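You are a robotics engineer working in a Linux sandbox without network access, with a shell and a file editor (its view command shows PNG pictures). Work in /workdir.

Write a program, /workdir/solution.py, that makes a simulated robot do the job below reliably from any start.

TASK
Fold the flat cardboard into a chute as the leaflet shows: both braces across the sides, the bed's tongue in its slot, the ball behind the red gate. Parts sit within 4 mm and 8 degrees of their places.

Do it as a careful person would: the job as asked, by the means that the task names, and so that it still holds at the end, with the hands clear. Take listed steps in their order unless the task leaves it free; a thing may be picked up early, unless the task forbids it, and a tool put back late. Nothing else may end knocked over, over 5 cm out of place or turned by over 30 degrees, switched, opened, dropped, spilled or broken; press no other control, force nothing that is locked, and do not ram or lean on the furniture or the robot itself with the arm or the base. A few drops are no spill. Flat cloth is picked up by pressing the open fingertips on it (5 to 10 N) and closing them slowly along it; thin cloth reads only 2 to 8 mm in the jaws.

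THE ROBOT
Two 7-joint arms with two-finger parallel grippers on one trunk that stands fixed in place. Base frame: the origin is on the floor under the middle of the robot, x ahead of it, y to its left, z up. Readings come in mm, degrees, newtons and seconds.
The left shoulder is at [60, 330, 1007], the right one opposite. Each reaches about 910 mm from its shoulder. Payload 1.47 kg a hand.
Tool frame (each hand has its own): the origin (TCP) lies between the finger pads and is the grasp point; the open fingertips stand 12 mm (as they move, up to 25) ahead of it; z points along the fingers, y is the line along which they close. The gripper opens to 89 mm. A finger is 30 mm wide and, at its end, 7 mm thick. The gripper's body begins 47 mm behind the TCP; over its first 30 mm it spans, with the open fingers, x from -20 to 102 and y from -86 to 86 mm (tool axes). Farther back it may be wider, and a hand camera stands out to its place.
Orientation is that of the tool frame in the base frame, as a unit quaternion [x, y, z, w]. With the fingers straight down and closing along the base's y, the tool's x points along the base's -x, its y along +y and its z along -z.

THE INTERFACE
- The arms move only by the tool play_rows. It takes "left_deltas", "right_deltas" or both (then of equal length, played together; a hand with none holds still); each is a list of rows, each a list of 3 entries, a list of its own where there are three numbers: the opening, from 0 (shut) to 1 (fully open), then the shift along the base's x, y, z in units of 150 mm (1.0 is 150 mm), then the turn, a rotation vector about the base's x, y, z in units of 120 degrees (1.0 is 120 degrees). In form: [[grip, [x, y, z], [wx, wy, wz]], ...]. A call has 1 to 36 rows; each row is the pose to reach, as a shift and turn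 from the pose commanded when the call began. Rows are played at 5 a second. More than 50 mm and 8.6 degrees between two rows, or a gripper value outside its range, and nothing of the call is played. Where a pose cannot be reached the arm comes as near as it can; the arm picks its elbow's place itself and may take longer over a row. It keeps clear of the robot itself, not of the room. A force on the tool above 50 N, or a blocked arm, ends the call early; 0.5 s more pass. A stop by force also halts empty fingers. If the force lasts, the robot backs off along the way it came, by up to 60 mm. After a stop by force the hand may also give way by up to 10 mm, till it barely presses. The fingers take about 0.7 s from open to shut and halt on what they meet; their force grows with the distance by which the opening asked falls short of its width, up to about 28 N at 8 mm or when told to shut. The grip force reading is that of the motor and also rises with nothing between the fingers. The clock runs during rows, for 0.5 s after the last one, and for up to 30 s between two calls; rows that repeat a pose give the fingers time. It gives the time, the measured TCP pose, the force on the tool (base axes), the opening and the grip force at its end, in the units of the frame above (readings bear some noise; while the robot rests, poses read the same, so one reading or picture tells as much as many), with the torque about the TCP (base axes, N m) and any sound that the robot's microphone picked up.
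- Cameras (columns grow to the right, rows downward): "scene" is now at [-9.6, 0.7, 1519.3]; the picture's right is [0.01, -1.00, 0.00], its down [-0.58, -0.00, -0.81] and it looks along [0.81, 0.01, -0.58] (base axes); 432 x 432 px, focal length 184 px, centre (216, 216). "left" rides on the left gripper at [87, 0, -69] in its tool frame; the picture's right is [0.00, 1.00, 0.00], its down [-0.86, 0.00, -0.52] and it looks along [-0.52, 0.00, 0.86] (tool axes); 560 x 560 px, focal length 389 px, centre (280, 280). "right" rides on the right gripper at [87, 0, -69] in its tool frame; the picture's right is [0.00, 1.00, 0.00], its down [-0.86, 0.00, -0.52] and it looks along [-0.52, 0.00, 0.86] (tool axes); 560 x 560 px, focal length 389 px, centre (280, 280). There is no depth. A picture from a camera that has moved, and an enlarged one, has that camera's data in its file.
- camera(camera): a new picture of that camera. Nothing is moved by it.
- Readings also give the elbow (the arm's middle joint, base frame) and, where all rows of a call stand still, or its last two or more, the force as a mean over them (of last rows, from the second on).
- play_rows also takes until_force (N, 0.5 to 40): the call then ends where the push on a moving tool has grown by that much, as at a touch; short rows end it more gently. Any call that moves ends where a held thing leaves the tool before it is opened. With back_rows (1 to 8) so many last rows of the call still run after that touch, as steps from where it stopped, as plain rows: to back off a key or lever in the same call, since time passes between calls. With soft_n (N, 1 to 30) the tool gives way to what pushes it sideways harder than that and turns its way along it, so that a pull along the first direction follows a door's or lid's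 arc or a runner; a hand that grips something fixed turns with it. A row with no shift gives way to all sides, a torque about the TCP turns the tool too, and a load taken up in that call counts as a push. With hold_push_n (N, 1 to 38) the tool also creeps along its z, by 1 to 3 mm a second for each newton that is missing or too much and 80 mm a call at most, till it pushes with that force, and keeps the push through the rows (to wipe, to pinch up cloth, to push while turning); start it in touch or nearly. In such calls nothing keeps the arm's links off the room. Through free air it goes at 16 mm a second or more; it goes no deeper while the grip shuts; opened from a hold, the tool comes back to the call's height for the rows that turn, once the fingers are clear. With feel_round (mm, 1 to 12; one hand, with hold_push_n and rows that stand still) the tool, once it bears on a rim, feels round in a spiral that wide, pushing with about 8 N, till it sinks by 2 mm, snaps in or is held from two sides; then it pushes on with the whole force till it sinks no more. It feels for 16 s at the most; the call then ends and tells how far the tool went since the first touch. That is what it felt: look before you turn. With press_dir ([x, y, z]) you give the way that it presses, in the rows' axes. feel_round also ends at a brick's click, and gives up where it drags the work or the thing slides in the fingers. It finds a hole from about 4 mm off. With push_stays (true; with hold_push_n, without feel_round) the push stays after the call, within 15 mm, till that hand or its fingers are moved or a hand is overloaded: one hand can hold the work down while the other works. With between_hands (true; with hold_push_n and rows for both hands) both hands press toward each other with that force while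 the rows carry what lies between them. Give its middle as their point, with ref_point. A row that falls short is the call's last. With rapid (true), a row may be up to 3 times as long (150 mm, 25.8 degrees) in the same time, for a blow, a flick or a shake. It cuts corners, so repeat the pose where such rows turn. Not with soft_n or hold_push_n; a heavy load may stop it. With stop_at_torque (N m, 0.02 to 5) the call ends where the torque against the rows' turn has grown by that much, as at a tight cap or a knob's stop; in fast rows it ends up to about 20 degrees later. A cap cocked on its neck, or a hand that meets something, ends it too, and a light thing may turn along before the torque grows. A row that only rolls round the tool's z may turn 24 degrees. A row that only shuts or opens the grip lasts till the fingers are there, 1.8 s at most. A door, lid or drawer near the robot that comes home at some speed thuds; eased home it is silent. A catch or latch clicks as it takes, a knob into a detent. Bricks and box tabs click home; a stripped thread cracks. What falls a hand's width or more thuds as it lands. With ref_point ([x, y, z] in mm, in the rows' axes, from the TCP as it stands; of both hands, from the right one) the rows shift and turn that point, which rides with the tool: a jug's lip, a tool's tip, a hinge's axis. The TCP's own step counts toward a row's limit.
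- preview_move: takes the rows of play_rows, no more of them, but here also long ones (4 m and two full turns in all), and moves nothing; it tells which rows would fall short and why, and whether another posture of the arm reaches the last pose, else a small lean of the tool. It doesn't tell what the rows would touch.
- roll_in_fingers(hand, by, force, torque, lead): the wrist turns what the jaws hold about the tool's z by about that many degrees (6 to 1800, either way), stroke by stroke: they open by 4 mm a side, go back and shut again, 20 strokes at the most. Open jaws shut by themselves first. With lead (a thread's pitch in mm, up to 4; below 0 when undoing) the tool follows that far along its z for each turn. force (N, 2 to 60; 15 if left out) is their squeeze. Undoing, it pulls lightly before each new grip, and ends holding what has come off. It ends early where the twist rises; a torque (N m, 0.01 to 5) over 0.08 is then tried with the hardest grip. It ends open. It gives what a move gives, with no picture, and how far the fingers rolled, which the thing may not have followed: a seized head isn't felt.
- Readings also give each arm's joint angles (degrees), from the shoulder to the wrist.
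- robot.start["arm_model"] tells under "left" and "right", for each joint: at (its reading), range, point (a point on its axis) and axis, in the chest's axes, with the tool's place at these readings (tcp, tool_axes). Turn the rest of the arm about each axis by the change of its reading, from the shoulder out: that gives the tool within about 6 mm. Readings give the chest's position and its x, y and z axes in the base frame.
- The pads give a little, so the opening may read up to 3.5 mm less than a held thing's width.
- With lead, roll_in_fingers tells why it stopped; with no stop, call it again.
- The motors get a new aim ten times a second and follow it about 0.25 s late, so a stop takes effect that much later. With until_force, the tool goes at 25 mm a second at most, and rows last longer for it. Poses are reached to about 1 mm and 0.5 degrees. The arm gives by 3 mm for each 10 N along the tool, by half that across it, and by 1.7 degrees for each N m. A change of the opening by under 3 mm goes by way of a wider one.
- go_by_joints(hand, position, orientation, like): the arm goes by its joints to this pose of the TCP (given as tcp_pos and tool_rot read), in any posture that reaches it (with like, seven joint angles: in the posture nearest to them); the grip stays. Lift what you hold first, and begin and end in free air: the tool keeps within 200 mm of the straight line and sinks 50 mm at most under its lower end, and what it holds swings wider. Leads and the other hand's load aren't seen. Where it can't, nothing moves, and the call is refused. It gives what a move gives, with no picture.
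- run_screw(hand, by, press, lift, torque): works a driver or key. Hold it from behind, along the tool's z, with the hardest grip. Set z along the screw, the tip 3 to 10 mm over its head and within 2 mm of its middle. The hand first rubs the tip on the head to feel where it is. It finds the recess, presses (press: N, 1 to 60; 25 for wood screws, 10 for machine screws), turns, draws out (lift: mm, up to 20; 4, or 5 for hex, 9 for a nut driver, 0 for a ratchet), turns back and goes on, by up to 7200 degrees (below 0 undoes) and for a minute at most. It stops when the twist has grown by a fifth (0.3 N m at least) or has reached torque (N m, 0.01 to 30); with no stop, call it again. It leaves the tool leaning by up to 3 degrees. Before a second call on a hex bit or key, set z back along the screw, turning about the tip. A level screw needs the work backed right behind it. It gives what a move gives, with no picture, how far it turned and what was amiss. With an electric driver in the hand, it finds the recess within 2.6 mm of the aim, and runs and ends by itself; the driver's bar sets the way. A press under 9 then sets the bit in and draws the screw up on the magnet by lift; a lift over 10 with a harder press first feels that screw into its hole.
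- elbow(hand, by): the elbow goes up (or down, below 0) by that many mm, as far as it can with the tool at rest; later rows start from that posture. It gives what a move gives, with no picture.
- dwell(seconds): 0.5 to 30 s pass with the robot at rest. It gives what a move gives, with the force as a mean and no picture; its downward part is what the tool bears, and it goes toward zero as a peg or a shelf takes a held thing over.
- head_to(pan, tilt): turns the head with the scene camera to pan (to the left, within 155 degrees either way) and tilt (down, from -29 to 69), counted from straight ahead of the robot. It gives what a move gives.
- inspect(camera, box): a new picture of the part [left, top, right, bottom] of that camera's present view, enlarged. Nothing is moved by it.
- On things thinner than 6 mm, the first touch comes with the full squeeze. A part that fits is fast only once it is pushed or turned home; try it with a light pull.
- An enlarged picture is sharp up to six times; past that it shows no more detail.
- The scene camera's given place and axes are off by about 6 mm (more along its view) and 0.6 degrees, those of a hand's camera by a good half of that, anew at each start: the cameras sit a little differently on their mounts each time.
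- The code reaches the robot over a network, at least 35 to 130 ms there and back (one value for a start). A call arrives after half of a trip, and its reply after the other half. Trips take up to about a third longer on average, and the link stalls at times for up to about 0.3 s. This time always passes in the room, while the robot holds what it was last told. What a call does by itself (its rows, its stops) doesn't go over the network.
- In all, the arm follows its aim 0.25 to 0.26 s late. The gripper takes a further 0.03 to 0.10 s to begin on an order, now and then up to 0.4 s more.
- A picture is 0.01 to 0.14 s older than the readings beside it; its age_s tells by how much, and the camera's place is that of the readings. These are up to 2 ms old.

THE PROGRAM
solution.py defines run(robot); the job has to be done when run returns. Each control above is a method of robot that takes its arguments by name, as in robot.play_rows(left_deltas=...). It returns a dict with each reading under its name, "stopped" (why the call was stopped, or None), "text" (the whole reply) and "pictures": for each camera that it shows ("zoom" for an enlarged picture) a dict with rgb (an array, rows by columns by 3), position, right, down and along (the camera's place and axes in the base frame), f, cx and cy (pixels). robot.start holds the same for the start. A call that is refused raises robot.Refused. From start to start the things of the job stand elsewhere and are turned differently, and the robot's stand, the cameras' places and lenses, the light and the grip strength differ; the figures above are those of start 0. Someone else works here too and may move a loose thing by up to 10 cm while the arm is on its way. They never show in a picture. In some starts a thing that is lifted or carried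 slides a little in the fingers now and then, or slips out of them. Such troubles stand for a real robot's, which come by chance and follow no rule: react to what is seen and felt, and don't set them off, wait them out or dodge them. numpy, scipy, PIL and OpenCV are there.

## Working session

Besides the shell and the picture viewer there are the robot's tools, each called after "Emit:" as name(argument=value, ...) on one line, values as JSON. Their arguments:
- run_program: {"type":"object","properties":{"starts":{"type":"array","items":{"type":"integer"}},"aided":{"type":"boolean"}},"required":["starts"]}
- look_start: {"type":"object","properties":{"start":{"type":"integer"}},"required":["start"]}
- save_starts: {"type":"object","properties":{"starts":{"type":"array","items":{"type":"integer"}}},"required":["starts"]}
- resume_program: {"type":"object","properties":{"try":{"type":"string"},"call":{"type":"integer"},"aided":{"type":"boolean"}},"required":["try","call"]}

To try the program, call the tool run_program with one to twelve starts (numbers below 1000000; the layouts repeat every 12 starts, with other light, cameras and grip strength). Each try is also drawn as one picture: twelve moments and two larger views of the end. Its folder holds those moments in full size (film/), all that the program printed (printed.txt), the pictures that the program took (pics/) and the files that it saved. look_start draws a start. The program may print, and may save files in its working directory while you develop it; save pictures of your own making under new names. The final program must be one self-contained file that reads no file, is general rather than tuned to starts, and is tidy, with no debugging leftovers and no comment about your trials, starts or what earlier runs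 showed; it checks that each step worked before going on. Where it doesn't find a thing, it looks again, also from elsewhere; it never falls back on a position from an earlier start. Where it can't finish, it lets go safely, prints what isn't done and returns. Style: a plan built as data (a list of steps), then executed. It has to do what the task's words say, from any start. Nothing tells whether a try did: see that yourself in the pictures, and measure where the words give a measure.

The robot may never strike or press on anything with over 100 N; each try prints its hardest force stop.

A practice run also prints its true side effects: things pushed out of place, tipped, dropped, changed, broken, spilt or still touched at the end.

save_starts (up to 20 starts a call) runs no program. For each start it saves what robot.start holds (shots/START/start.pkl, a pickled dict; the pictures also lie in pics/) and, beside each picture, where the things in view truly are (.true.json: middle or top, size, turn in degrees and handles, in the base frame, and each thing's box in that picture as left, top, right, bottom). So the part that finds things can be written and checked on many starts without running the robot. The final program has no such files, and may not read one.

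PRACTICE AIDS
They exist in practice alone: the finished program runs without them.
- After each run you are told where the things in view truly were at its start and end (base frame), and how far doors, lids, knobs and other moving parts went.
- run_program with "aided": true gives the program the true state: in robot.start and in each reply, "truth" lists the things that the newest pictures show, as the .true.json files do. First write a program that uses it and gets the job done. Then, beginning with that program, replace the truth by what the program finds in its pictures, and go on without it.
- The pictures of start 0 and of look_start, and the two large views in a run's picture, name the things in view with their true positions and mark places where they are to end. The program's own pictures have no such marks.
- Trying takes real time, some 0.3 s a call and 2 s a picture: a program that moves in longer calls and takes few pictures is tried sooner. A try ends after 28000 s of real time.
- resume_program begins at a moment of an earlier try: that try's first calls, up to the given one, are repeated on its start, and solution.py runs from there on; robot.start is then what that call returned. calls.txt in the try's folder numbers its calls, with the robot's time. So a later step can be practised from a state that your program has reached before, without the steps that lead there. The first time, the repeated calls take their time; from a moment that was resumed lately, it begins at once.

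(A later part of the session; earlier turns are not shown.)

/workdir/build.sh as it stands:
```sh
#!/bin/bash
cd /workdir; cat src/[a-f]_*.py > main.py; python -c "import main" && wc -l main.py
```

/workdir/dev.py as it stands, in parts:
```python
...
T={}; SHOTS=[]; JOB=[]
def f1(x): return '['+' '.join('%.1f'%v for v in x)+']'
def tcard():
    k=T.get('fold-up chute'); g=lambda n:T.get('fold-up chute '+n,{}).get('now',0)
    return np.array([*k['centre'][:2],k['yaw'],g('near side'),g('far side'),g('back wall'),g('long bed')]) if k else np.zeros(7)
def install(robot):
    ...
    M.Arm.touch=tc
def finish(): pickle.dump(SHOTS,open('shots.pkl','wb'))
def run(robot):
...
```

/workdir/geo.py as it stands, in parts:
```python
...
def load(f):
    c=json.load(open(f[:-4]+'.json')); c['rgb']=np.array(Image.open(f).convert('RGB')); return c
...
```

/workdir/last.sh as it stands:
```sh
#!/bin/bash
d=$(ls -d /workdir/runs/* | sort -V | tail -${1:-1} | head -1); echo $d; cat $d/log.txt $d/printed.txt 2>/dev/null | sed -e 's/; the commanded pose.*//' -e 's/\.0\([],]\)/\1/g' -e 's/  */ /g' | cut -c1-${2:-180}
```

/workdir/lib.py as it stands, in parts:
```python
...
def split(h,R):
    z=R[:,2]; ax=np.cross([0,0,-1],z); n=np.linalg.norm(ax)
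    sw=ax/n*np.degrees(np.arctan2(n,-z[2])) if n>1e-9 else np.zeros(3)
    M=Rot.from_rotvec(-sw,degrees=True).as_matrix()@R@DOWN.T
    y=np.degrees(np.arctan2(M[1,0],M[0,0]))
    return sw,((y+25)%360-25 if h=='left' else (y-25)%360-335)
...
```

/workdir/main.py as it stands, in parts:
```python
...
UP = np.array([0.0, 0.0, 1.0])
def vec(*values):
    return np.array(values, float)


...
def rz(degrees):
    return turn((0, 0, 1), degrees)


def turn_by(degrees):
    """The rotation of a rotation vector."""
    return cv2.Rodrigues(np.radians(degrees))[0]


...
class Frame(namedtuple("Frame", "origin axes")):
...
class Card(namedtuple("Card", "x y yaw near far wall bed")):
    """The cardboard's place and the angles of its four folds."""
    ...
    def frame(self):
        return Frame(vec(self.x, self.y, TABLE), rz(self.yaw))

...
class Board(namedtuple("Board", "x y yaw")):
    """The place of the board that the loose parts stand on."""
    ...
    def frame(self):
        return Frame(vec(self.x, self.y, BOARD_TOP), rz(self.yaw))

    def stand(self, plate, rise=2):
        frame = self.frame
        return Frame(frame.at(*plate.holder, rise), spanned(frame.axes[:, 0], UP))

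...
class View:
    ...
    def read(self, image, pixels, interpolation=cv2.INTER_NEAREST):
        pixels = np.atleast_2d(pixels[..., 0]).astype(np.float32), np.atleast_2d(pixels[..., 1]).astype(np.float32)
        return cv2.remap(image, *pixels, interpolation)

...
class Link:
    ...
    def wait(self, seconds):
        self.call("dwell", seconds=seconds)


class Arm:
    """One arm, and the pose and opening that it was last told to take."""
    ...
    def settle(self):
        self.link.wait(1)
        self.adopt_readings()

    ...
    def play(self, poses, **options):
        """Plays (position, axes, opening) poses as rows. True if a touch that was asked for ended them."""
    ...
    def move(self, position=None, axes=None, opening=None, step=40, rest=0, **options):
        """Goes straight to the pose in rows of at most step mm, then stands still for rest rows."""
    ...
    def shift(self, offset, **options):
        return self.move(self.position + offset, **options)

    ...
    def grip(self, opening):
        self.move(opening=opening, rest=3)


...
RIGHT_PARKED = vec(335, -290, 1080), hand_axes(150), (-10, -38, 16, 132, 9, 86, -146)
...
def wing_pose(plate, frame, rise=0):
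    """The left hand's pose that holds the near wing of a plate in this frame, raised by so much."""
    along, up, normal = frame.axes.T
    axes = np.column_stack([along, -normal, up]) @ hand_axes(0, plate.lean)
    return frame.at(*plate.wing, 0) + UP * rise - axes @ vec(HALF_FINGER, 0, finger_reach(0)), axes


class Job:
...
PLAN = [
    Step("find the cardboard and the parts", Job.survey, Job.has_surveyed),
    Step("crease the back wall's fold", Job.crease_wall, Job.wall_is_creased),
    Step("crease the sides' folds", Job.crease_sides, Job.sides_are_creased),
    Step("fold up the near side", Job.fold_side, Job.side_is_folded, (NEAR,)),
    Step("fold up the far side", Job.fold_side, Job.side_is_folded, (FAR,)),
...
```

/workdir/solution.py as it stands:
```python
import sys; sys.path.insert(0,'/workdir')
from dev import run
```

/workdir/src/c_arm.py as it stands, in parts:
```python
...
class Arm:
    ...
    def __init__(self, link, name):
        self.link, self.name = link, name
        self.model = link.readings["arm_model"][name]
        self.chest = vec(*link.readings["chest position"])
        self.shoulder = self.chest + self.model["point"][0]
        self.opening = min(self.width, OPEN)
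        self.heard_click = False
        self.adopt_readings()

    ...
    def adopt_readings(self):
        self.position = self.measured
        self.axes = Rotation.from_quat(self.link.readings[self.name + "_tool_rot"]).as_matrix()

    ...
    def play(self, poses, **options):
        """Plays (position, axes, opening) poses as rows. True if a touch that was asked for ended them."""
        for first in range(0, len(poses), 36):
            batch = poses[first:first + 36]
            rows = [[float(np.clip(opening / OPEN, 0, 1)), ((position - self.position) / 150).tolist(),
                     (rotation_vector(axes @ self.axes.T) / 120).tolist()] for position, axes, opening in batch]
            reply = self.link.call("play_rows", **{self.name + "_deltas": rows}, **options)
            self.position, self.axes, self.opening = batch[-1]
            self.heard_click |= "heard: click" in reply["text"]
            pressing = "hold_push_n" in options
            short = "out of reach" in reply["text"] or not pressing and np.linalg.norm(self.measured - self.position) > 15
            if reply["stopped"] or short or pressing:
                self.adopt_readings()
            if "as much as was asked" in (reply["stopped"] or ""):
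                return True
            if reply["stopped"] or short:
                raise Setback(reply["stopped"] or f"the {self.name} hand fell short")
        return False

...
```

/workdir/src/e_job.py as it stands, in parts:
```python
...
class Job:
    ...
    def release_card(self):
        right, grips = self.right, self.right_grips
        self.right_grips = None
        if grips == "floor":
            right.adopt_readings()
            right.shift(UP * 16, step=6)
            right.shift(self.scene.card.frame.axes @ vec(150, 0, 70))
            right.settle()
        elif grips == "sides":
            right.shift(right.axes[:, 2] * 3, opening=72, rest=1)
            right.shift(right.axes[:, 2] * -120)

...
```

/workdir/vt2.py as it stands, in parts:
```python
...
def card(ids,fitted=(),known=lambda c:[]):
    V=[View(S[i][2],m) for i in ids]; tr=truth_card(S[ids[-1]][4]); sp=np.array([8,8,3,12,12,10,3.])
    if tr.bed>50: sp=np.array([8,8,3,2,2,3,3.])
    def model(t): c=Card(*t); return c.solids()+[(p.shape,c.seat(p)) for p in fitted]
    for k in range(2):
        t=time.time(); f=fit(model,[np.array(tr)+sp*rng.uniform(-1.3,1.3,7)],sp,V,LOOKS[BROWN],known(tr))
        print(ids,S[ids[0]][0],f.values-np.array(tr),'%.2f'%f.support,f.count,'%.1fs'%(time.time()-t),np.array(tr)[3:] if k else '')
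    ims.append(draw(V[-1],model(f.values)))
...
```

```bash
cd /workdir; ls runs/047_start10; sed -n 20,45p runs/047_start10/calls.txt | cut -c1-330; cat lib2.py | head -80
```

```text
calls.txt
film
film.png
log.txt
pics
printed.txt
shots.pkl
solution.py
20 30.9 s dwell
21 31.0 s camera
22 33.5 s go_by_joints
23 35.2 s go_by_joints
24 37.7 s play_rows
25 39.0 s play_rows
26 40.6 s play_rows
27 42.2 s play_rows
28 43.3 s dwell
29 43.3 s camera
30 45.7 s play_rows
31 46.9 s play_rows
32 48.7 s play_rows
33 50.2 s play_rows
34 55.3 s play_rows
35 63.9 s dwell
36 65.6 s play_rows
37 67.3 s play_rows
38 69.9 s play_rows
39 71.1 s play_rows
40 73.4 s play_rows
41 76.3 s go_by_joints
42 77.7 s go_by_joints
43 78.7 s dwell
44 78.7 s camera
45 81.0 s go_by_joints
import numpy as np, math
from scipy.spatial.transform import Rotation as Rot
np.set_printoptions(precision=1,suppress=True,linewidth=200)
DOWN=Rot.from_quat([0,1,0,0]).as_matrix()
def arr(*a): return np.array(a,float)
def rot(ax,a): return Rot.from_rotvec(np.array(ax,float)/np.linalg.norm(ax)*a,degrees=True).as_matrix()
def Rx(a): return rot((1,0,0),a)
def Ry(a): return rot((0,1,0),a)
def Rz(a): return rot((0,0,1),a)
def tiplen(w): return np.interp(w,[0,20,45,66,78,88.7],[24.4,24.8,23.0,19.8,16.8,12.5])
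class World:
    def __init__(s,robot):
        s.r=robot; s.last=robot.start; s.T={}; s.note(robot.start)
        s.L=Arm(s,'left'); s.R=Arm(s,'right')
    def note(s,r):
        if 'left_tcp_pos' in r: s.last=r
        for t in r.get('truth',[]): s.T[t['name']]=t
        return r
    def cam(s,c): return s.note(s.r.camera(camera=c))['pictures'][c]
    def dwell(s,t): s.note(s.r.dwell(seconds=t))
    def look(s,t,c='left',parts=()):
        s.cam(c); T=s.T; k=T['fold-up chute']; a=s.L
        print('%-9s'%t,'L',a.at,a.F,a.width,'elb',int(s.last['left_elbow'][2]),'|',k['centre'],k['yaw'],k['tilt'],[T[n]['now'] for n in ('fold-up chute '+x for x in('near side','far side','back wall','long bed')) if n in T],*[(T[p]['centre'],T[p]['yaw'],T[p]['tilt']) for p in parts if p in T])
    def frame(s):
        T=s.T; c=T['fold-up chute']; o=np.array(c['centre'],float)
        d=o-T['fold-up chute back wall']['pivot']; y=np.degrees(np.arctan2(d[1],d[0]))
        y=np.clip(y,c['yaw']-.5,c['yaw']+.5); o[2]=740; C=Rz(y)
        return o,C,lambda u,v,z:o+C@arr(u,v,z)
class Arm:
    def __init__(s,w,h): s.w,s.h=w,h; s.sync(); s.g=s.width
    @property
    def at(s): return np.array(s.w.last[s.h+'_tcp_pos'],float)
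    @property
    def F(s): return np.array(s.w.last[s.h+'_wrist_force'],float)
    @property
    def width(s): return s.w.last[s.h+'_width']
    def sync(s): s.p=s.at; s.R=Rot.from_quat(s.w.last[s.h+'_tool_rot']).as_matrix()
    def play(s,poses,**kw):
        while poses:
            c,poses=poses[:36],poses[36:]
            rows=[[float(np.clip(g/88.7,0,1)),list((p-s.p)/150),list(Rot.from_matrix(R@s.R.T).as_rotvec(degrees=True)/120)] for p,R,g in c]
            r=s.w.note(s.w.r.play_rows(**{s.h+'_deltas':rows},**kw)); s.p,s.R,s.g=c[-1]
            short='out of reach' in r['text']
            for l in r['text'].split('\n'):
                if 'reach' in l or 'sound' in l or 'heard' in l: print('  !',l)
            if r['stopped'] or short or 'hold_push_n' in kw: s.sync()
            if r['stopped'] or short:
                if 'as much as was asked' not in (r['stopped'] or ''): print('  STOP',r['stopped'])
                return r['stopped'] or 'short'
    def path(s,way,step=40,turn=8,hold=0,**kw):
        p,R,g=s.p,s.R,s.g; out=[]
        for w in way:
            w=list(w)+[None]*3
            p1=p if w[0] is None else np.array(w[0],float); R1=R if w[1] is None else w[1]; g1=g if w[2] is None else w[2]
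            rv=Rot.from_matrix(R1@R.T).as_rotvec()
            n=max(1,math.ceil(max(np.linalg.norm(p1-p)/step,np.degrees(np.linalg.norm(rv))/turn)))
            out+=[(p+(p1-p)*i/n,Rot.from_rotvec(rv*i/n).as_matrix()@R,g+(g1-g)*i/n) for i in range(1,n+1)]
            p,R,g=p1,R1,g1
        return s.play(out+out[-1:]*hold,**kw)
    def move(s,p=None,R=None,g=None,**kw): return s.path([(p,R,g)],**kw)
    def shift(s,d,**kw): return s.move(s.p+d,**kw)
    def joints(s,p,R,like):
        r=s.w.note(s.w.r.go_by_joints(hand=s.h,position=list(map(float,p)),orientation=list(Rot.from_matrix(R).as_quat()),like=like))
        s.p,s.R=np.array(p,float),R
        print('joints',s.h,s.w.last[s.h+'_joint angles'],s.w.last[s.h+'_elbow'],s.at-p,r['stopped'])
```

```bash
cd /workdir; python - <<'E'
import re
s=open('src/e_job.py').read()
s=s.replace("""            right.shift(UP * 16, step=6)
            right.shift(self.scene.card.frame.axes @ vec(150, 0, 70))
            right.settle()
""","""            right.shift(UP * 18, step=6)
            right.settle()
            right.shift(self.scene.card.frame.axes @ vec(150, 0, 70))
""")
open('src/e_job.py','w').write(s)
s=open('dev.py').read()
s=s.replace("""def finish():""","""    play=M.Arm.play
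    def pl(s,poses,**k):
        try: return play(s,poses,**k)
        except M.Setback as e:
            print('  #%d play failed %s miss %s F %s joints %s'%(N[0],s.name,f1(s.measured-poses[-1][0]),s.link.readings[s.name+'_wrist_force'],s.link.readings[s.name+'_joint angles'])); raise
    M.Arm.play=pl
def finish():""")
open('dev.py','w').write(s)
E
./build.sh
```

```text
1225 main.py
```

Emit:
run_program(starts=[10,21], aided=true)

```text
start 10: the program ran to its end; ended at 285 s after 151 calls; force stops 0; side effects: none; picture: runs/048_start10/film.png
truly, at the start (base frame, mm): fold-up chute middle [623.0, 193.0, 741.0], turned -88.0 degrees; tall brace middle [662.0, -77.0, 785.0], turned -2.0 degrees; low brace middle [670.0, -7.0, 767.0], turned -2.0 degrees; red gate middle [540.0, -2.0, 784.0], turned -2.0 degrees; orange ball middle [542.0, -72.0, 771.0], turned -92.0 degrees; yellow towel middle [575.0, -311.0, 768.0]; small parts board middle [603.0, -39.0, 751.0], turned -92.0 degrees; fold-up chute near side middle [552.0, 215.0, 741.0], turned to 0.0 degrees (shut 90.0, open 0.0); fold-up chute back wall middle [617.0, 365.0, 741.0], turned to -0.0 degrees (shut 90.0, open 0.0); fold-up chute far side middle [692.0, 219.0, 741.0], turned to 0.0 degrees (shut 90.0, open 0.0)
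truly, at the end (base frame, mm): fold-up chute middle [628.0, 199.0, 741.0], turned -87.0 degrees; tall brace middle [662.0, -77.0, 785.0], turned -2.0 degrees; low brace middle [670.0, -7.0, 767.0], turned -2.0 degrees; red gate middle [540.0, -2.0, 784.0], turned -2.0 degrees; orange ball middle [542.0, -72.0, 771.0], turned -92.0 degrees; fold-up chute near side middle [557.0, 220.0, 742.0], turned to 0.1 degrees (shut 90.0, open 0.0); fold-up chute back wall middle [620.0, 367.0, 759.0], turned to 24.7 degrees (shut 90.0, open 0.0); fold-up chute far side middle [697.0, 227.0, 742.0], turned to 0.0 degrees (shut 90.0, open 0.0); fold-up chute long bed middle [613.0, 524.0, 826.0], turned to -2.1 degrees (shut 109.0, open 0.0); yellow towel middle [575.0, -311.0, 768.0]; small parts board middle [603.0, -39.0, 751.0], turned -92.0 degrees; chute leaflet middle [973.0, 367.0, 873.0], turned -89.0 degrees
truly, parts that move: fold-up chute near side turns from 90 (shut) to 0 (open) degrees: 0 at the start, 0 to 0.4 on the way, 0.1 at the end; fold-up chute back wall turns from 90 (shut) to 0 (open) degrees: -0 at the start, -0 to 75.5 on the way, 24.7 at the end; fold-up chute far side turns from 90 (shut) to 0 (open) degrees: 0 at the start, 0 to 0.2 on the way, 0 at the end; fold-up chute long bed turns from 109 (shut) to 0 (open) degrees: 0 at the start, -2.5 to 5.3 on the way, -2.1 at the end

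start 21: the program ran to its end; ended at 282 s after 151 calls; force stops 0; side effects: none; picture: runs/048_start21/film.png
truly, at the start (base frame, mm): fold-up chute middle [649.0, 67.0, 741.0], turned -92.0 degrees; tall brace middle [705.0, -220.0, 785.0], turned 9.0 degrees; low brace middle [699.0, -150.0, 767.0], turned 9.0 degrees; red gate middle [571.0, -171.0, 784.0], turned 9.0 degrees; orange ball middle [587.0, -239.0, 771.0], turned -81.0 degrees; fold-up chute near side middle [580.0, 95.0, 741.0], turned to 0.0 degrees (shut 90.0, open 0.0); small parts board middle [641.0, -195.0, 751.0], turned -81.0 degrees; yellow towel middle [625.0, -461.0, 768.0]; fold-up chute back wall middle [655.0, 240.0, 741.0], turned to -0.0 degrees (shut 90.0, open 0.0); fold-up chute far side middle [720.0, 89.0, 741.0], turned to 0.0 degrees (shut 90.0, open 0.0)
truly, at the end (base frame, mm): fold-up chute middle [653.0, 71.0, 741.0], turned -90.0 degrees; tall brace middle [705.0, -220.0, 785.0], turned 9.0 degrees; low brace middle [699.0, -150.0, 767.0], turned 9.0 degrees; red gate middle [571.0, -171.0, 784.0], turned 9.0 degrees; orange ball middle [587.0, -239.0, 771.0], turned -81.0 degrees; fold-up chute near side middle [583.0, 96.0, 742.0], turned to 0.1 degrees (shut 90.0, open 0.0); fold-up chute back wall middle [654.0, 240.0, 760.0], turned to 25.2 degrees (shut 90.0, open 0.0); fold-up chute far side middle [723.0, 95.0, 742.0], turned to 0.0 degrees (shut 90.0, open 0.0); fold-up chute long bed middle [655.0, 395.0, 828.0], turned to -2.0 degrees (shut 109.0, open 0.0); chute leaflet middle [978.0, 115.0, 873.0], turned -91.0 degrees; small parts board middle [641.0, -195.0, 751.0], turned -81.0 degrees
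truly, parts that move: fold-up chute near side turns from 90 (shut) to 0 (open) degrees: 0 at the start, 0 to 0.7 on the way, 0.1 at the end; fold-up chute back wall turns from 90 (shut) to 0 (open) degrees: -0 at the start, -0 to 76.6 on the way, 25.2 at the end; fold-up chute far side turns from 90 (shut) to 0 (open) degrees: 0 at the start, 0 to 0.2 on the way, 0 at the end; fold-up chute long bed turns from 109 (shut) to 0 (open) degrees: 0 at the start, -2.5 to 2.8 on the way, -2 at the end
```

```bash
cd /workdir; ./last.sh 2 220 | head -14; sed -n 36,44p runs/048_start10/calls.txt
```

```text
/workdir/runs/048_start10
== #0 t=0 find the cardboard and the parts
 #6 search_table [624.5 196.6 -88.1] s0.86 n333
 #15 find_flat_card [623.4 192.5 -88.3 -1.7 0.4 -6.0 -0.1 0.6 0.3 0.2] err [0.4 -0.5 -0.3] s0.91 n1555
 #18 search_table [604.1 -39.6 -2.1] s1.00 n99
== #21 t=31 crease the back wall's fold
 #26 touch right True left [0.7 -0.1 10.3]
 #29 confirm_card [626.4 194.3 -88.2 -0.6 -0.4 -0.1 -0] err [0.4 -0.7 -0.2 -0.7 -0.5 -0.1 -0] s1.00 n300
 #31 touch left True left [0.9 -2.2 6.5]
 #39 play failed right miss [-1.7 -1.9 -17.5] F [2, 0.8, 6.3] joints [24.7, 57.4, 11.2, 74.4, 53.8, 37.6, -103.5]
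crease the back wall's fold: the right hand fell short
 #47 observe_card [624.9 193.0 -88.1 0.0 0.2 22.4 -3.6] err [0.9 0.0 -0.1 0.0 0.2 -0.5 -1.4] s0.96 n787
 #52 touch right True left [1.0 -0.5 10.5]
 #55 confirm_card [628.0 195.0 -87.9 -0.5 -0.3 23.1 -1.6] err [-0.0 -1.0 0.1 -0.6 -0.4 -0.7 0.6] s1.00 n304
36 65.8 s play_rows
37 66.8 s play_rows
38 69.5 s play_rows
39 70.7 s play_rows
40 73.0 s play_rows
41 76.1 s go_by_joints
42 77.4 s go_by_joints
43 78.4 s dwell
44 78.5 s camera
```

```bash
cd /workdir; python - <<'E'
s=open('src/e_job.py').read()
s=s.replace("""            right.adopt_readings()
            right.shift(UP * 18, step=6)
            right.settle()
""","""            right.shift(UP * 34, step=7)
            right.settle()
""")
open('src/e_job.py','w').write(s)
s=open('src/c_arm.py').read()
s=s.replace("""        self.heard_click = False
        self.adopt""","""        self.heard_click = self.pressing = False
        self.adopt""")
s=s.replace("""            pressing = "hold_push_n" in options
            short = "out of reach" in reply["text"] or not pressing and np.linalg.norm(self.measured - self.position) > 15
            if reply["stopped"] or short or pressing:
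""","""            yielding = self.pressing or "hold_push_n" in options
            self.pressing = "hold_push_n" in options
            short = "out of reach" in reply["text"] or not yielding and math.dist(self.measured, self.position) > 15
            if reply["stopped"] or short or yielding:
""")
open('src/c_arm.py','w').write(s)
E
./build.sh
```

```text
1225 main.py
```

Emit:
run_program(starts=[10,21], aided=true)

```text
start 10: the program ran to its end; ended at 729 s after 458 calls; force stops 0; side effects: fr ball on the floor; picture: runs/049_start10/film.png
truly, at the start (base frame, mm): fold-up chute middle [623.0, 193.0, 741.0], turned -88.0 degrees; tall brace middle [662.0, -77.0, 785.0], turned -2.0 degrees; low brace middle [670.0, -7.0, 767.0], turned -2.0 degrees; red gate middle [540.0, -2.0, 784.0], turned -2.0 degrees; orange ball middle [542.0, -72.0, 771.0], turned -92.0 degrees; yellow towel middle [575.0, -311.0, 768.0]; small parts board middle [603.0, -39.0, 751.0], turned -92.0 degrees; fold-up chute near side middle [552.0, 215.0, 741.0], turned to 0.0 degrees (shut 90.0, open 0.0); fold-up chute back wall middle [617.0, 365.0, 741.0], turned to -0.0 degrees (shut 90.0, open 0.0); fold-up chute far side middle [692.0, 219.0, 741.0], turned to 0.0 degrees (shut 90.0, open 0.0)
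truly, at the end (base frame, mm): fold-up chute middle [547.0, 348.0, 741.0], turned -84.0 degrees; tall brace middle [536.0, 447.0, 776.0], turned 6.0 degrees; low brace middle [548.0, 338.0, 758.0], turned 6.0 degrees; red gate middle [541.0, 402.0, 837.0], turned 7.0 degrees; orange ball middle [-356.0, 1176.0, 21.0], turned -105.0 degrees; fold-up chute near side middle [516.0, 369.0, 783.0], turned to 89.6 degrees (shut 90.0, open 0.0); fold-up chute long bed middle [546.0, 352.0, 785.0], turned to 106.0 degrees (shut 109.0, open 0.0); fold-up chute far side middle [572.0, 375.0, 783.0], turned to 89.3 degrees (shut 90.0, open 0.0); fold-up chute back wall middle [532.0, 475.0, 784.0], turned to 92.8 degrees (shut 90.0, open 0.0); small parts board middle [607.0, 141.0, 751.0], turned -72.0 degrees; yellow towel middle [575.0, -311.0, 768.0]
truly, parts that move: fold-up chute near side turns from 90 (shut) to 0 (open) degrees: 0 at the start, 0 to 124.8 on the way, 89.6 at the end; fold-up chute back wall turns from 90 (shut) to 0 (open) degrees: -0 at the start, -0 to 112.1 on the way, 92.8 at the end; fold-up chute far side turns from 90 (shut) to 0 (open) degrees: 0 at the start, 0 to 121.4 on the way, 89.3 at the end; fold-up chute long bed turns from 109 (shut) to 0 (open) degrees: 0 at the start, -2.2 to 106.3 on the way, 106 at the end

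start 21: the program ran to its end; ended at 596 s after 333 calls; force stops 0; side effects: none; picture: runs/049_start21/film.png
truly, at the start (base frame, mm): fold-up chute middle [649.0, 67.0, 741.0], turned -92.0 degrees; tall brace middle [705.0, -220.0, 785.0], turned 9.0 degrees; low brace middle [699.0, -150.0, 767.0], turned 9.0 degrees; red gate middle [571.0, -171.0, 784.0], turned 9.0 degrees; orange ball middle [587.0, -239.0, 771.0], turned -81.0 degrees; fold-up chute near side middle [580.0, 95.0, 741.0], turned to 0.0 degrees (shut 90.0, open 0.0); small parts board middle [641.0, -195.0, 751.0], turned -81.0 degrees; yellow towel middle [625.0, -461.0, 768.0]; fold-up chute back wall middle [655.0, 240.0, 741.0], turned to -0.0 degrees (shut 90.0, open 0.0); fold-up chute far side middle [720.0, 89.0, 741.0], turned to 0.0 degrees (shut 90.0, open 0.0)
truly, at the end (base frame, mm): fold-up chute middle [566.0, 159.0, 741.0], turned -92.0 degrees; tall brace middle [569.0, 260.0, 776.0], turned -2.0 degrees; low brace middle [565.0, 148.0, 758.0], turned -2.0 degrees; red gate middle [567.0, 213.0, 837.0], turned -2.0 degrees; orange ball middle [567.0, 236.0, 834.0], turned -11.0 degrees; fold-up chute near side middle [538.0, 185.0, 783.0], turned to 88.4 degrees (shut 90.0, open 0.0); fold-up chute long bed middle [566.0, 164.0, 785.0], turned to 106.2 degrees (shut 109.0, open 0.0); fold-up chute far side middle [595.0, 183.0, 783.0], turned to 90.3 degrees (shut 90.0, open 0.0); fold-up chute back wall middle [570.0, 287.0, 784.0], turned to 92.7 degrees (shut 90.0, open 0.0)
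truly, parts that move: fold-up chute near side turns from 90 (shut) to 0 (open) degrees: 0 at the start, 0 to 120.4 on the way, 88.4 at the end; fold-up chute back wall turns from 90 (shut) to 0 (open) degrees: -0 at the start, -0 to 112.1 on the way, 92.7 at the end; fold-up chute far side turns from 90 (shut) to 0 (open) degrees: 0 at the start, 0 to 125.5 on the way, 90.3 at the end; fold-up chute long bed turns from 109 (shut) to 0 (open) degrees: 0 at the start, -2.2 to 106.3 on the way, 106.2 at the end
```

```bash
cd /workdir; ./last.sh 2 170 
```

```text
/workdir/runs/049_start10
== #0 t=0 find the cardboard and the parts
 #6 search_table [624.7 196.4 -88.1] s0.89 n349
 #15 find_flat_card [623.3 192.5 -88.0 -1.0 0.4 -5.9 -0.1 0.5 0.0 0.2] err [0.3 -0.5 0] s0.89 n1574
 #18 search_table [603.4 -39.6 -1.8] s1.00 n99
== #21 t=30 crease the back wall's fold
 #26 touch right True left [0.4 0.2 10.4]
 #29 confirm_card [628.0 193.9 -87.9 0.1 -0.4 -0.0 -0] err [2.0 -1.1 0.1 -0.4 -0.6 -0.0 -0] s1.00 n304
 #31 touch left True left [0.3 -0.6 5.9]
 #47 observe_card [624.6 193.7 -88.3 0.1 -0.6 25.1 -5.2] err [0.6 -0.3 -0.3 0.1 -0.6 1.3 -3] s0.99 n722
== #47 t=79 crease the sides' folds
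 #51 confirm_card [625.2 194.2 -88.3 -0.1 -0.0 23.5 -2.7] err [1.2 0.2 -0.3 -0.1 -0.0 -0.3 -0.5] s1.00 n207
 #65 observe_card [554.1 281.0 -88.7 19.8 18.5 21.5 -1.9] err [1.1 -0.0 0.3 0.6 0.8 -0.4 -0.3] s0.80 n633
== #65 t=118 fold up the near side
 #69 touch right True left [0.3 1.0 10.5]
 #72 confirm_card [556.1 283.9 -88.6 19.1 17.5 21.5 -2.7] err [0.1 -0.1 0.4 0.1 -0.1 -0.6 -1.1] s0.78 n292
 #78 touch left True left [-1.7 0.2 0.4]
 #90 observe_card [558.8 282.8 -90.7 69.8 16.8 22.0 0.7] err [0.8 -0.2 0.3 0.5 0.2 -1.0 2.3] s0.91 n713
== #90 t=179 fold up the far side
 #93 touch right True left [1.2 -0.3 10.3]
 #96 confirm_card [561.1 285.2 -90.6 69.4 16.4 21.7 -0.2] err [1.1 0.2 0.4 0.4 -0.2 -1.5 1.4] s0.91 n356
 #102 touch left True left [11.0 0.1 1.6]
 #114 observe_card [559.6 283.6 -90.3 68.8 68.3 23.6 -3.3] err [0.6 -0.4 0.7 0.7 0.1 -0.3 -1.8] s0.98 n720
== #114 t=238 fit the tall brace
 #118 find_board [604.4 -39.0 -1.8] s0.84 n73
 #118 fit_plate [663.3 -77.0 784.5 0.4 0.3 0.1 0] tall brace err [1.3 -0.0 -0.5] s1.00 n91
 #122 fit_plate [663.2 -77.0 784.5 0.2 0.1 -0.0 0] tall brace err [1.2 0.0 -0.5] s0.91 n177
 REFUSED go_by_joints was refused: it found no way there; nothing moved
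 #129 confirm_card [560.3 283.7 -90.4 68.4 68.4 23.7 -1.3] err [1.3 -0.3 0.6 0.3 0.2 -0.2 0.2] s0.96 n263
 #137 confirm_card [562.3 283.4 -90.0 89.7 90.1 24.3 -0.3] err [2.3 -0.6 -0.0 -0.6 0.0 -0.4 1.2] s0.92 n271
 #139 touch left False left [0.5 0.3 0.4]
 #151 observe_card [560.7 282.8 -90.0 89.3 88.5 24.7 -2.4] err [0.7 -0.2 -0.0 0.4 -0.1 -0.5 -0.9] s0.97 n687
 #155 touch left True left [0.1 -0.4 4.4]
== #156 t=313 fit the low brace
 #159 find_board [604.5 -39.0 -2] s0.79 n73
 #159 fit_plate [670.3 -6.7 766.9 0.6 0.1 0.4 0] low brace err [0.3 0.3 -0.1] s0.98 n45
 #163 fit_plate [670.6 -6.8 766.2 0.5 0.4 -0.2 0] low brace err [0.6 0.2 -0.8] s0.96 n95
 #171 confirm_card [561.0 283.1 -90.1 89.2 88.6 24.7 -2.8] err [1.0 0.1 -0.1 0.2 -0.0 -0.5 -1.3] s0.97 n224
 #173 touch left False left [0.1 0.4 1.4]
 #182 observe_card [561.4 282.7 -89.6 89.2 88.9 24.5 -1.1] err [0.4 -0.3 0.4 0.4 0.1 -0.4 0.4] s0.92 n690
 #186 touch left True left [0.6 -0.1 4.3]
== #187 t=361 fold the bed over and latch its tongue
 #191 touch right True left [0.2 -0.5 10.3]
 #198 observe_card [565.1 286.0 -89.4 89.1 88.7 27.5 -5.4] err [1.1 -1.0 0.6 0.2 0.0 2.5 -4] s0.97 n670
 #207 touch left True left [0.5 -0.2 27.5]
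 #237 observe_card [566.9 301.9 -89.4 92.0 88.6 70.2 58.3] err [0.9 -0.1 -0.4 3.0 -0.0 -0.3 0.8] s0.88 n516
fold the bed over and latch its tongue: the check failed
 #241 touch right True left [0.9 0.6 10.3]
 #248 observe_card [570.3 304.8 -89.2 89.5 88.7 70.5 57.2] err [1.3 -0.2 -0.2 0.5 0.1 0.3 -0.1] s0.95 n499
 #256 touch left True left [0.2 -0.5 27.8]
 ! #267 heard: click
 #279 observe_card [571.8 312.7 -89.1 89.3 88.6 93.3 104.1] err [0.8 -0.3 -0.1 0.2 0.1 0.4 -2] s0.94 n624
== #279 t=516 fit the red gate
 #282 find_board [603.1 -40.1 -1.9] s0.83 n77
 #282 fit_plate [540.9 -3.1 784.3 -1.0 0.5 0.3 0] red gate err [0.9 -0.1 0.3] s0.92 n49
 #286 fit_plate [540.8 -3.2 784.7 -0.7 0.4 0.0 0] red gate err [0.8 -0.2 0.7] s0.90 n105
 #294 confirm_card [575.9 311.8 -87.9 88.7 89.2 92.5 102.1] err [4.9 -1.2 1.1 -0.4 0.7 -0.4 -4] s0.24 n58 BAD
fit the red gate: the cardboard has moved
 ! #297 heard: thud
 ! #300 heard: thud, thud
 #302 observe_card [548.0 264.3 -104.1 97.3 93.3 61.7 123.9] err [-0.0 -79.7 -20.1 10.5 2.4 -31.1 17.9] s0.07 n64 BAD
 #305 search_table [545.9 347.2 -83.3 88.0 89.8 93.0 84.5] err [-1.1 -0.8 0.7 0.7 -0.5 0.2 -21.5] s0.92 n281
 #311 observe_card [547.3 347.8 -83.2 87.8 90.0 116.9 88.3] err [0.3 -0.2 0.8 0.5 -0.3 24.1 -17.7] s0.75 n530
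 #315 confirm_card [547.5 347.9 -83.2 87.9 89.8 117.1 87.6] err [0.5 -0.1 0.8 0.6 -0.5 24.3 -18.4] s0.81 n244
 #317 touch left False left [1.3 -0.6 3.4]
 #326 observe_card [548.3 347.2 -83.5 90.7 87.5 117.0 90.5] err [1.3 -0.8 0.5 -0.1 0.4 24.2 -15.5] s0.86 n621
 #330 touch left True left [0.8 -0.1 4.6]
== #331 t=587 set the ball behind the gate
 #334 find_board [538.0 16.7 -3.1] s0.01 n1 BAD
 #337 search_table [606.6 139.8 18] s0.96 n92
set the ball behind the gate: the ball is not to be found
 #361 observe_card [547.9 347.2 -83.4 89.8 89.3 117.6 87.8] err [0.9 -0.8 0.6 0.2 0.0 24.8 -18.2] s0.86 n629
 #364 find_board [608.5 141.1 18] s0.79 n73
set the ball behind the gate: the ball is not to be found
 #385 observe_card [548.0 347.2 -83.4 89.7 89.4 119.6 86.2] err [1.0 -0.8 0.6 0.1 0.1 26.8 -19.8] s0.85 n645
 #388 find_board [608.4 141.1 18] s0.80 n74
set the ball behind the gate: the ball is not to be found
 #409 observe_card [548.1 347.2 -83.4 89.8 89.4 122.2 84.3] err [1.1 -0.8 0.6 0.2 0.1 29.4 -21.7] s0.87 n656
 #412 find_board [608.3 141.2 18] s0.79 n73
set the ball behind the gate: the ball is not to be found
 #433 observe_card [547.8 347.2 -83.4 89.8 89.3 124.7 82.2] err [0.8 -0.8 0.6 0.2 0.0 31.9 -23.8] s0.86 n639
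 #436 find_board [608.2 141.0 18] s0.79 n73
set the ball behind the gate: the ball is not to be found
 #457 observe_card [547.9 347.2 -83.4 89.8 89.4 124.9 82.1] err [0.9 -0.8 0.6 0.2 0.1 32.1 -23.9] s0.86 n660
Not done: set the ball behind the gate
```

View /workdir/runs/049_start10/film.png

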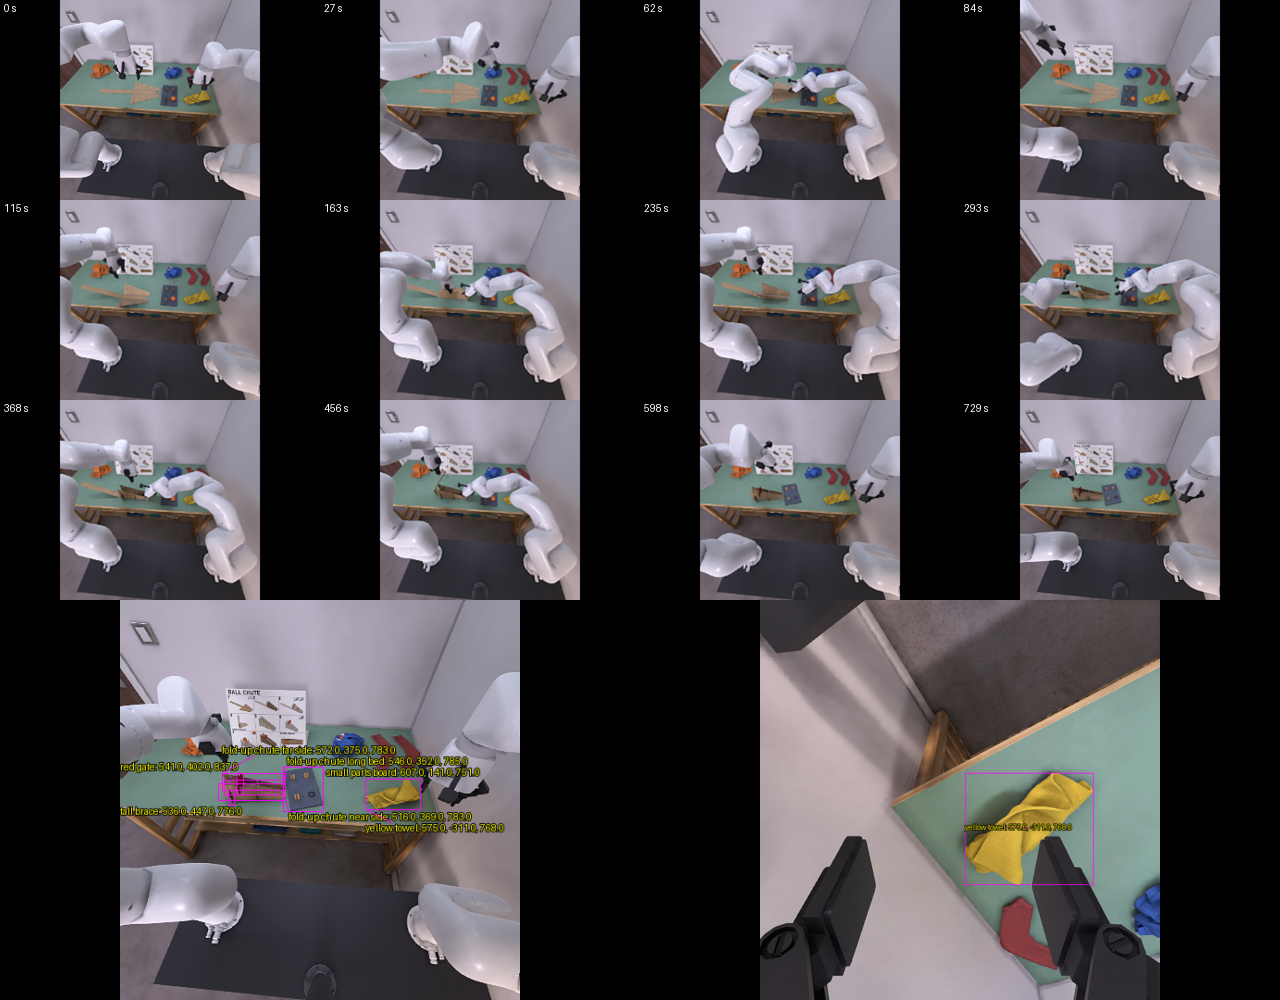

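```bash
cd /workdir; sed -n 284,303p runs/049_start10/calls.txt; ls runs/049_start10/pics | tr '\n' ' ' | cut -c1-900; echo; ./last.sh 1 150 | sed -n '18,80p' | grep -v "touch\|fit_plate"
```

```text
284 524.5 s play_rows
285 525.5 s dwell
286 525.6 s camera
287 527.9 s play_rows
288 529.6 s play_rows
289 531.0 s play_rows
290 532.3 s play_rows
291 534.4 s go_by_joints
292 535.2 s play_rows
293 536.2 s dwell
294 536.3 s camera
295 538.7 s play_rows
296 539.6 s play_rows
297 541.9 s go_by_joints
298 542.9 s dwell
299 542.9 s camera
300 545.1 s go_by_joints
301 546.2 s dwell
302 546.2 s camera
303 548.7 s go_by_joints
000_left.json 000_left.png 000_right.json 000_right.png 000_scene.json 000_scene.png 007_left.json 007_left.png 011_left.json 011_left.png 014_left.json 014_left.png 018_left.json 018_left.png 022_left.json 022_left.png 025_left.json 025_left.png 035_left.json 035_left.png 055_left.json 055_left.png 059_left.json 059_left.png 065_left.json 065_left.png 078_left.json 078_left.png 082_left.json 082_left.png 091_left.json 091_left.png 109_left.json 109_left.png 112_left.json 112_left.png 119_left.json 119_left.png 137_left.json 137_left.png 140_left.json 140_left.png 144_left.json 144_left.png 149_left.json 149_left.png 157_left.json 157_left.png 167_left.json 167_left.png 179_left.json 179_left.png 182_left.json 182_left.png 191_left.json 191_left.png 195_left.json 195_left.png 204_left.json 204_left.png 212_left.json 212_left.png 216_left.json 216_left.png 230_left.json 230_left.png 233_l

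 #90 observe_card [554.9 129.1 -92.0 66.4 17.3 24.3 -0.1] err [-1.1 1.1 0.0 0.9 0.8 -0.4 1.6] s0.76 n509
== #90 t=180 fold up the far side
 #96 confirm_card [557.4 131.4 -91.9 65.7 16.5 24.5 0.2] err [-0.6 1.4 0.1 0.5 0.2 -0.6 1.8] s0.72 n248
 #114 observe_card [555.7 132.1 -91.6 65.9 72.0 25.0 -0.8] err [-1.3 1.1 -0.6 1.1 0.2 -0.4 0.8] s0.88 n532
== #114 t=241 fit the tall brace
 #118 find_board [640.2 -194.1 9] s0.95 n90
 #129 confirm_card [556.6 132.3 -91.6 65.2 72.1 25.2 -1.1] err [-0.4 1.3 -0.6 0.4 0.3 -0.2 0.5] s0.96 n251
 #137 confirm_card [556.3 131.9 -91.4 89.8 90.1 25.5 -0.3] err [0.3 0.9 -0.4 -1.3 0.3 -0.9 1.3] s0.93 n266
 #151 observe_card [556.5 132.0 -91.4 88.9 89.0 25.4 -2.2] err [-1.5 1.0 -0.4 0.4 -0.1 -1.1 -0.6] s0.95 n692
== #156 t=314 fit the low brace
 #159 find_board [639.9 -193.6 9] s0.99 n97
 #171 confirm_card [557.0 132.0 -91.5 88.7 89.1 25.2 -2.2] err [-0.0 1.0 -0.5 0.2 0.0 -1.3 -0.6] s0.96 n228
 #182 observe_card [558.5 132.9 -91.1 89.3 88.7 26.2 -2.3] err [-0.5 0.9 -0.1 0.4 0.0 -0.5 -0.7] s0.95 n716
== #187 t=360 fold the bed over and latch its tongue
 #198 observe_card [560.9 134.7 -91.0 89.1 88.9 27.6 -2.9] err [-1.1 0.7 -0.0 0.3 0.1 0.9 -1.4] s0.96 n674
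 #237 observe_card [560.9 149.5 -91.7 88.6 89.3 71.8 63.3] err [-1.1 1.5 0.3 0.3 -0.0 0.3 -0.1] s0.92 n461
fold the bed over and latch its tongue: the check failed
 #248 observe_card [564.3 152.7 -91.6 88.7 89.4 70.3 62.5] err [-0.7 0.7 -0.6 0.4 0.1 0.3 0] s0.93 n497
 ! #263 heard: click
 #275 observe_card [564.6 158.8 -91.6 88.8 89.2 93.1 104.1] err [-1.4 1.8 0.4 0.5 -0.1 0.4 -2.1] s0.92 n594
== #275 t=510 fit the red gate
 #278 find_board [639.2 -191.3 9.3] s1.00 n97
 #290 confirm_card [564.6 159.1 -91.6 88.7 89.1 93.4 104.1] err [-1.4 2.1 0.4 0.4 -0.2 0.7 -2.1] s0.94 n238
 #301 observe_card [564.3 159.7 -91.7 89.8 89.4 92.9 104.3] err [-1.7 0.7 0.3 0.6 -0.2 0.2 -1.9] s0.94 n649
== #306 t=558 set the ball behind the gate
 #309 find_board [638.9 -190.4 8.8] s1.00 n99
 #309 fit_ball [585.2 -235.7 768.3] err [-0.8 -0.7 -2.7] s1.00 n30
 #313 fit_ball [585.2 -234.5 770.5] err [-0.8 0.5 -0.5] s1.00 n30
 #320 confirm_card [564.0 160.1 -91.7 89.8 89.5 93.0 104.4] err [-2.0 1.1 0.3 0.8 -0.3 0.3 -1.8] s0.94 n208
 #331 observe_card [565.2 160.3 -91.7 88.9 90.2 93.0 104.2] err [-0.8 1.3 0.3 0.5 -0.1 0.3 -2] s0.83 n652
 #333 fit_ball [565.4 237.7 829.3] err [-1.6 1.7 -4.7] s1.00 n30
The chute is built and the ball is behind its gate.
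```

```bash
cd /workdir; cat > sh.py <<'E'
import sys,pickle,numpy as np
from PIL import Image,ImageDraw
d=sys.argv[1]; ns=list(map(int,sys.argv[2:])); S=pickle.load(open(f'runs/{d}/shots.pkl','rb'))
if not ns: print([s[0] for s in S]); sys.exit()
S=[s for s in S if s[0] in ns]; c=min(3,len(S)); w=420
im=Image.new('RGB',(c*w,-(-len(S)//c)*w))
for i,s in enumerate(S):
    p=Image.fromarray(np.uint8(s[1]['rgb'])).resize((w,w)); ImageDraw.Draw(p).text((4,4),str(s[0]),fill='yellow'); im.paste(p,(i%c*w,i//c*w))
    print(s[0],np.round(s[1]['position']),{k:(v['centre'],v.get('yaw')) for k,v in s[2].items() if k in('small parts board','fold-up chute','orange ball','red gate')})
im.save('m.png')
E
python sh.py 049_start10 279 282 286 294 299 302
```

```text
279 [ 599.  355. 1107.] {'fold-up chute': ([571.0, 313.0, 742.0], -89.0), 'red gate': ([540.0, -3.0, 784.0], -2.0), 'orange ball': ([542.0, -73.0, 771.0], -92.0), 'small parts board': ([603.0, -40.0, 751.0], -92.0)}
282 [ 515.   21. 1080.] {'fold-up chute': ([571.0, 313.0, 742.0], -89.0), 'red gate': ([540.0, -3.0, 784.0], -2.0), 'orange ball': ([542.0, -73.0, 771.0], -92.0), 'small parts board': ([603.0, -40.0, 751.0], -92.0)}
286 [542.  -2. 976.] {'fold-up chute': ([571.0, 313.0, 742.0], -89.0), 'red gate': ([540.0, -3.0, 784.0], -2.0), 'orange ball': ([542.0, -73.0, 771.0], -92.0), 'small parts board': ([603.0, -40.0, 751.0], -92.0)}
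294 [ 571.  367. 1017.] {'fold-up chute': ([571.0, 313.0, 742.0], -89.0), 'red gate': ([571.0, 368.0, 909.0], 1.0), 'orange ball': ([576.0, 297.0, 886.0], -89.0), 'small parts board': ([630.0, 335.0, 855.0], -90.0)}
299 [ 610.  463. 1087.] {'fold-up chute': ([571.0, 313.0, 742.0], -89.0), 'red gate': ([596.0, 426.0, 986.0], 71.0), 'orange ball': ([559.0, 846.0, 761.0], 73.0), 'small parts board': ([632.0, 438.0, 902.0], -23.0)}
302 [ 600.  362. 1109.] {'fold-up chute': ([548.0, 344.0, 741.0], -84.0), 'red gate': ([588.0, 363.0, 1000.0], 1.0), 'orange ball': ([-89.0, 1089.0, 21.0], 54.0), 'small parts board': ([562.0, 361.0, 836.0], -80.0)}
```

View /workdir/m.png

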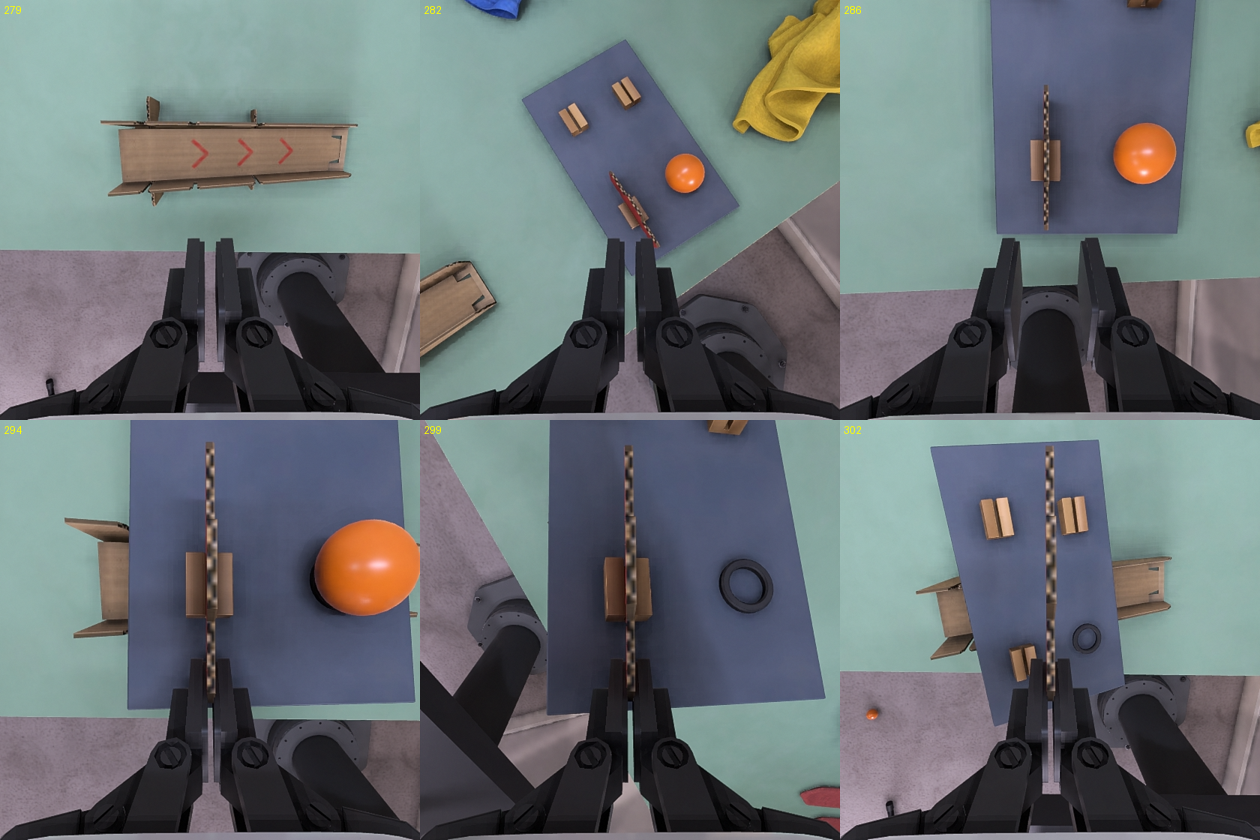

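```bash
cd /workdir; cat >> dev.py <<'E'

def resume(robot,folder,call,step):
    """A job in the state that the earlier try had at the start of a step."""
    S=[s for s in pickle.load(open(f'/workdir/runs/{folder}/shots.pkl','rb')) if s[0]<=call]
    n=int(folder.split('start')[1])
    st=dict(robot.start)
    if 'arm_model' not in st:
        s0=pickle.load(open('/workdir/shots/%d/start.pkl'%(n%12),'rb')); st['arm_model']=s0['arm_model']
    class R:
        start=st; Refused=robot.Refused
        def __getattr__(s,k): return getattr(robot,k)
    install(robot); T.update(S[-1][2])
    job=M.Job(R()); sc=job.scene; sc.mount=S[-1][3]; sc.card=M.Card(*tcard())
    b=T['small parts board']; sc.board=M.Board(*b['centre'][:2],b['yaw']+90)
    job.work_place=M.Card(550,max(sc.card.y,sc.board.y+M.WORK_GAP),-90,0,0,0,0) if step<3 else sc.card
    names=[s.name for s in M.PLAN[:step]]
    sc.fitted=[p for p in M.PLATES if 'fit the '+p.name in names]; sc.standing=[p for p in M.PLATES if p not in sc.fitted]
    job.right_station=M.RIGHT_PARKED if np.linalg.norm(job.right.position-M.RIGHT_PARKED[0])<20 else M.RIGHT_READY
    for a in job.left,job.right:
        if a.opening<2: a.opening=0
    return job
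def look(job,tag,cam='left',parts=()):
    r=job.link.robot.camera(camera=cam)
    for t in r.get('truth',[]): T[t['name']]=t
    SHOTS.append((1000+len(SHOTS),r['pictures'][cam],dict(T),job.scene.mount.copy())); q=job.link.readings
    print('  >%d %s'%(SHOTS[-1][0],tag),'L',q['left_tcp_pos'],q['left_wrist_force'],q['left_ft_torque'],q['left_width'],'R',q['right_wrist_force'],q['right_width'],f1(tcard()),*[(T[p]['centre'],T[p].get('yaw'),T[p].get('tilt')) for p in parts if p in T])
E
cat > x1.py <<'E'
from dev import *
def run(robot):
    job=resume(robot,'049_start10',286,8); L=job.left; P=('red gate','small parts board')
    try:
        g=M.GATE; ax=M.turn_by(M.vec(-0.7,0.4,0))@job.scene.board.stand(g).axes
        ax=M.turn_by(M.vec(-1,.5,.3))@ax@np.eye(3)
        ax=M.rz(0.1)@ax
        fr=M.Frame(M.vec(540.8,-3.2,784.7)-ax[:,1]*32.5,ax)
        L.opening=26
        L.move(*M.wing_pose(g,fr),step=15,rest=3); look(job,'at',parts=P)
        L.grip(0); job.link.wait(1); look(job,'grip',parts=P)
        for k in range(8):
            L.shift(M.UP*(4 if k<6 else 10),step=4,rest=4); look(job,'up',parts=P)
    finally: finish()
E
echo "import sys; sys.path.insert(0,'/workdir')
from x1 import run" > solution.py
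```

```text
(no output)
```

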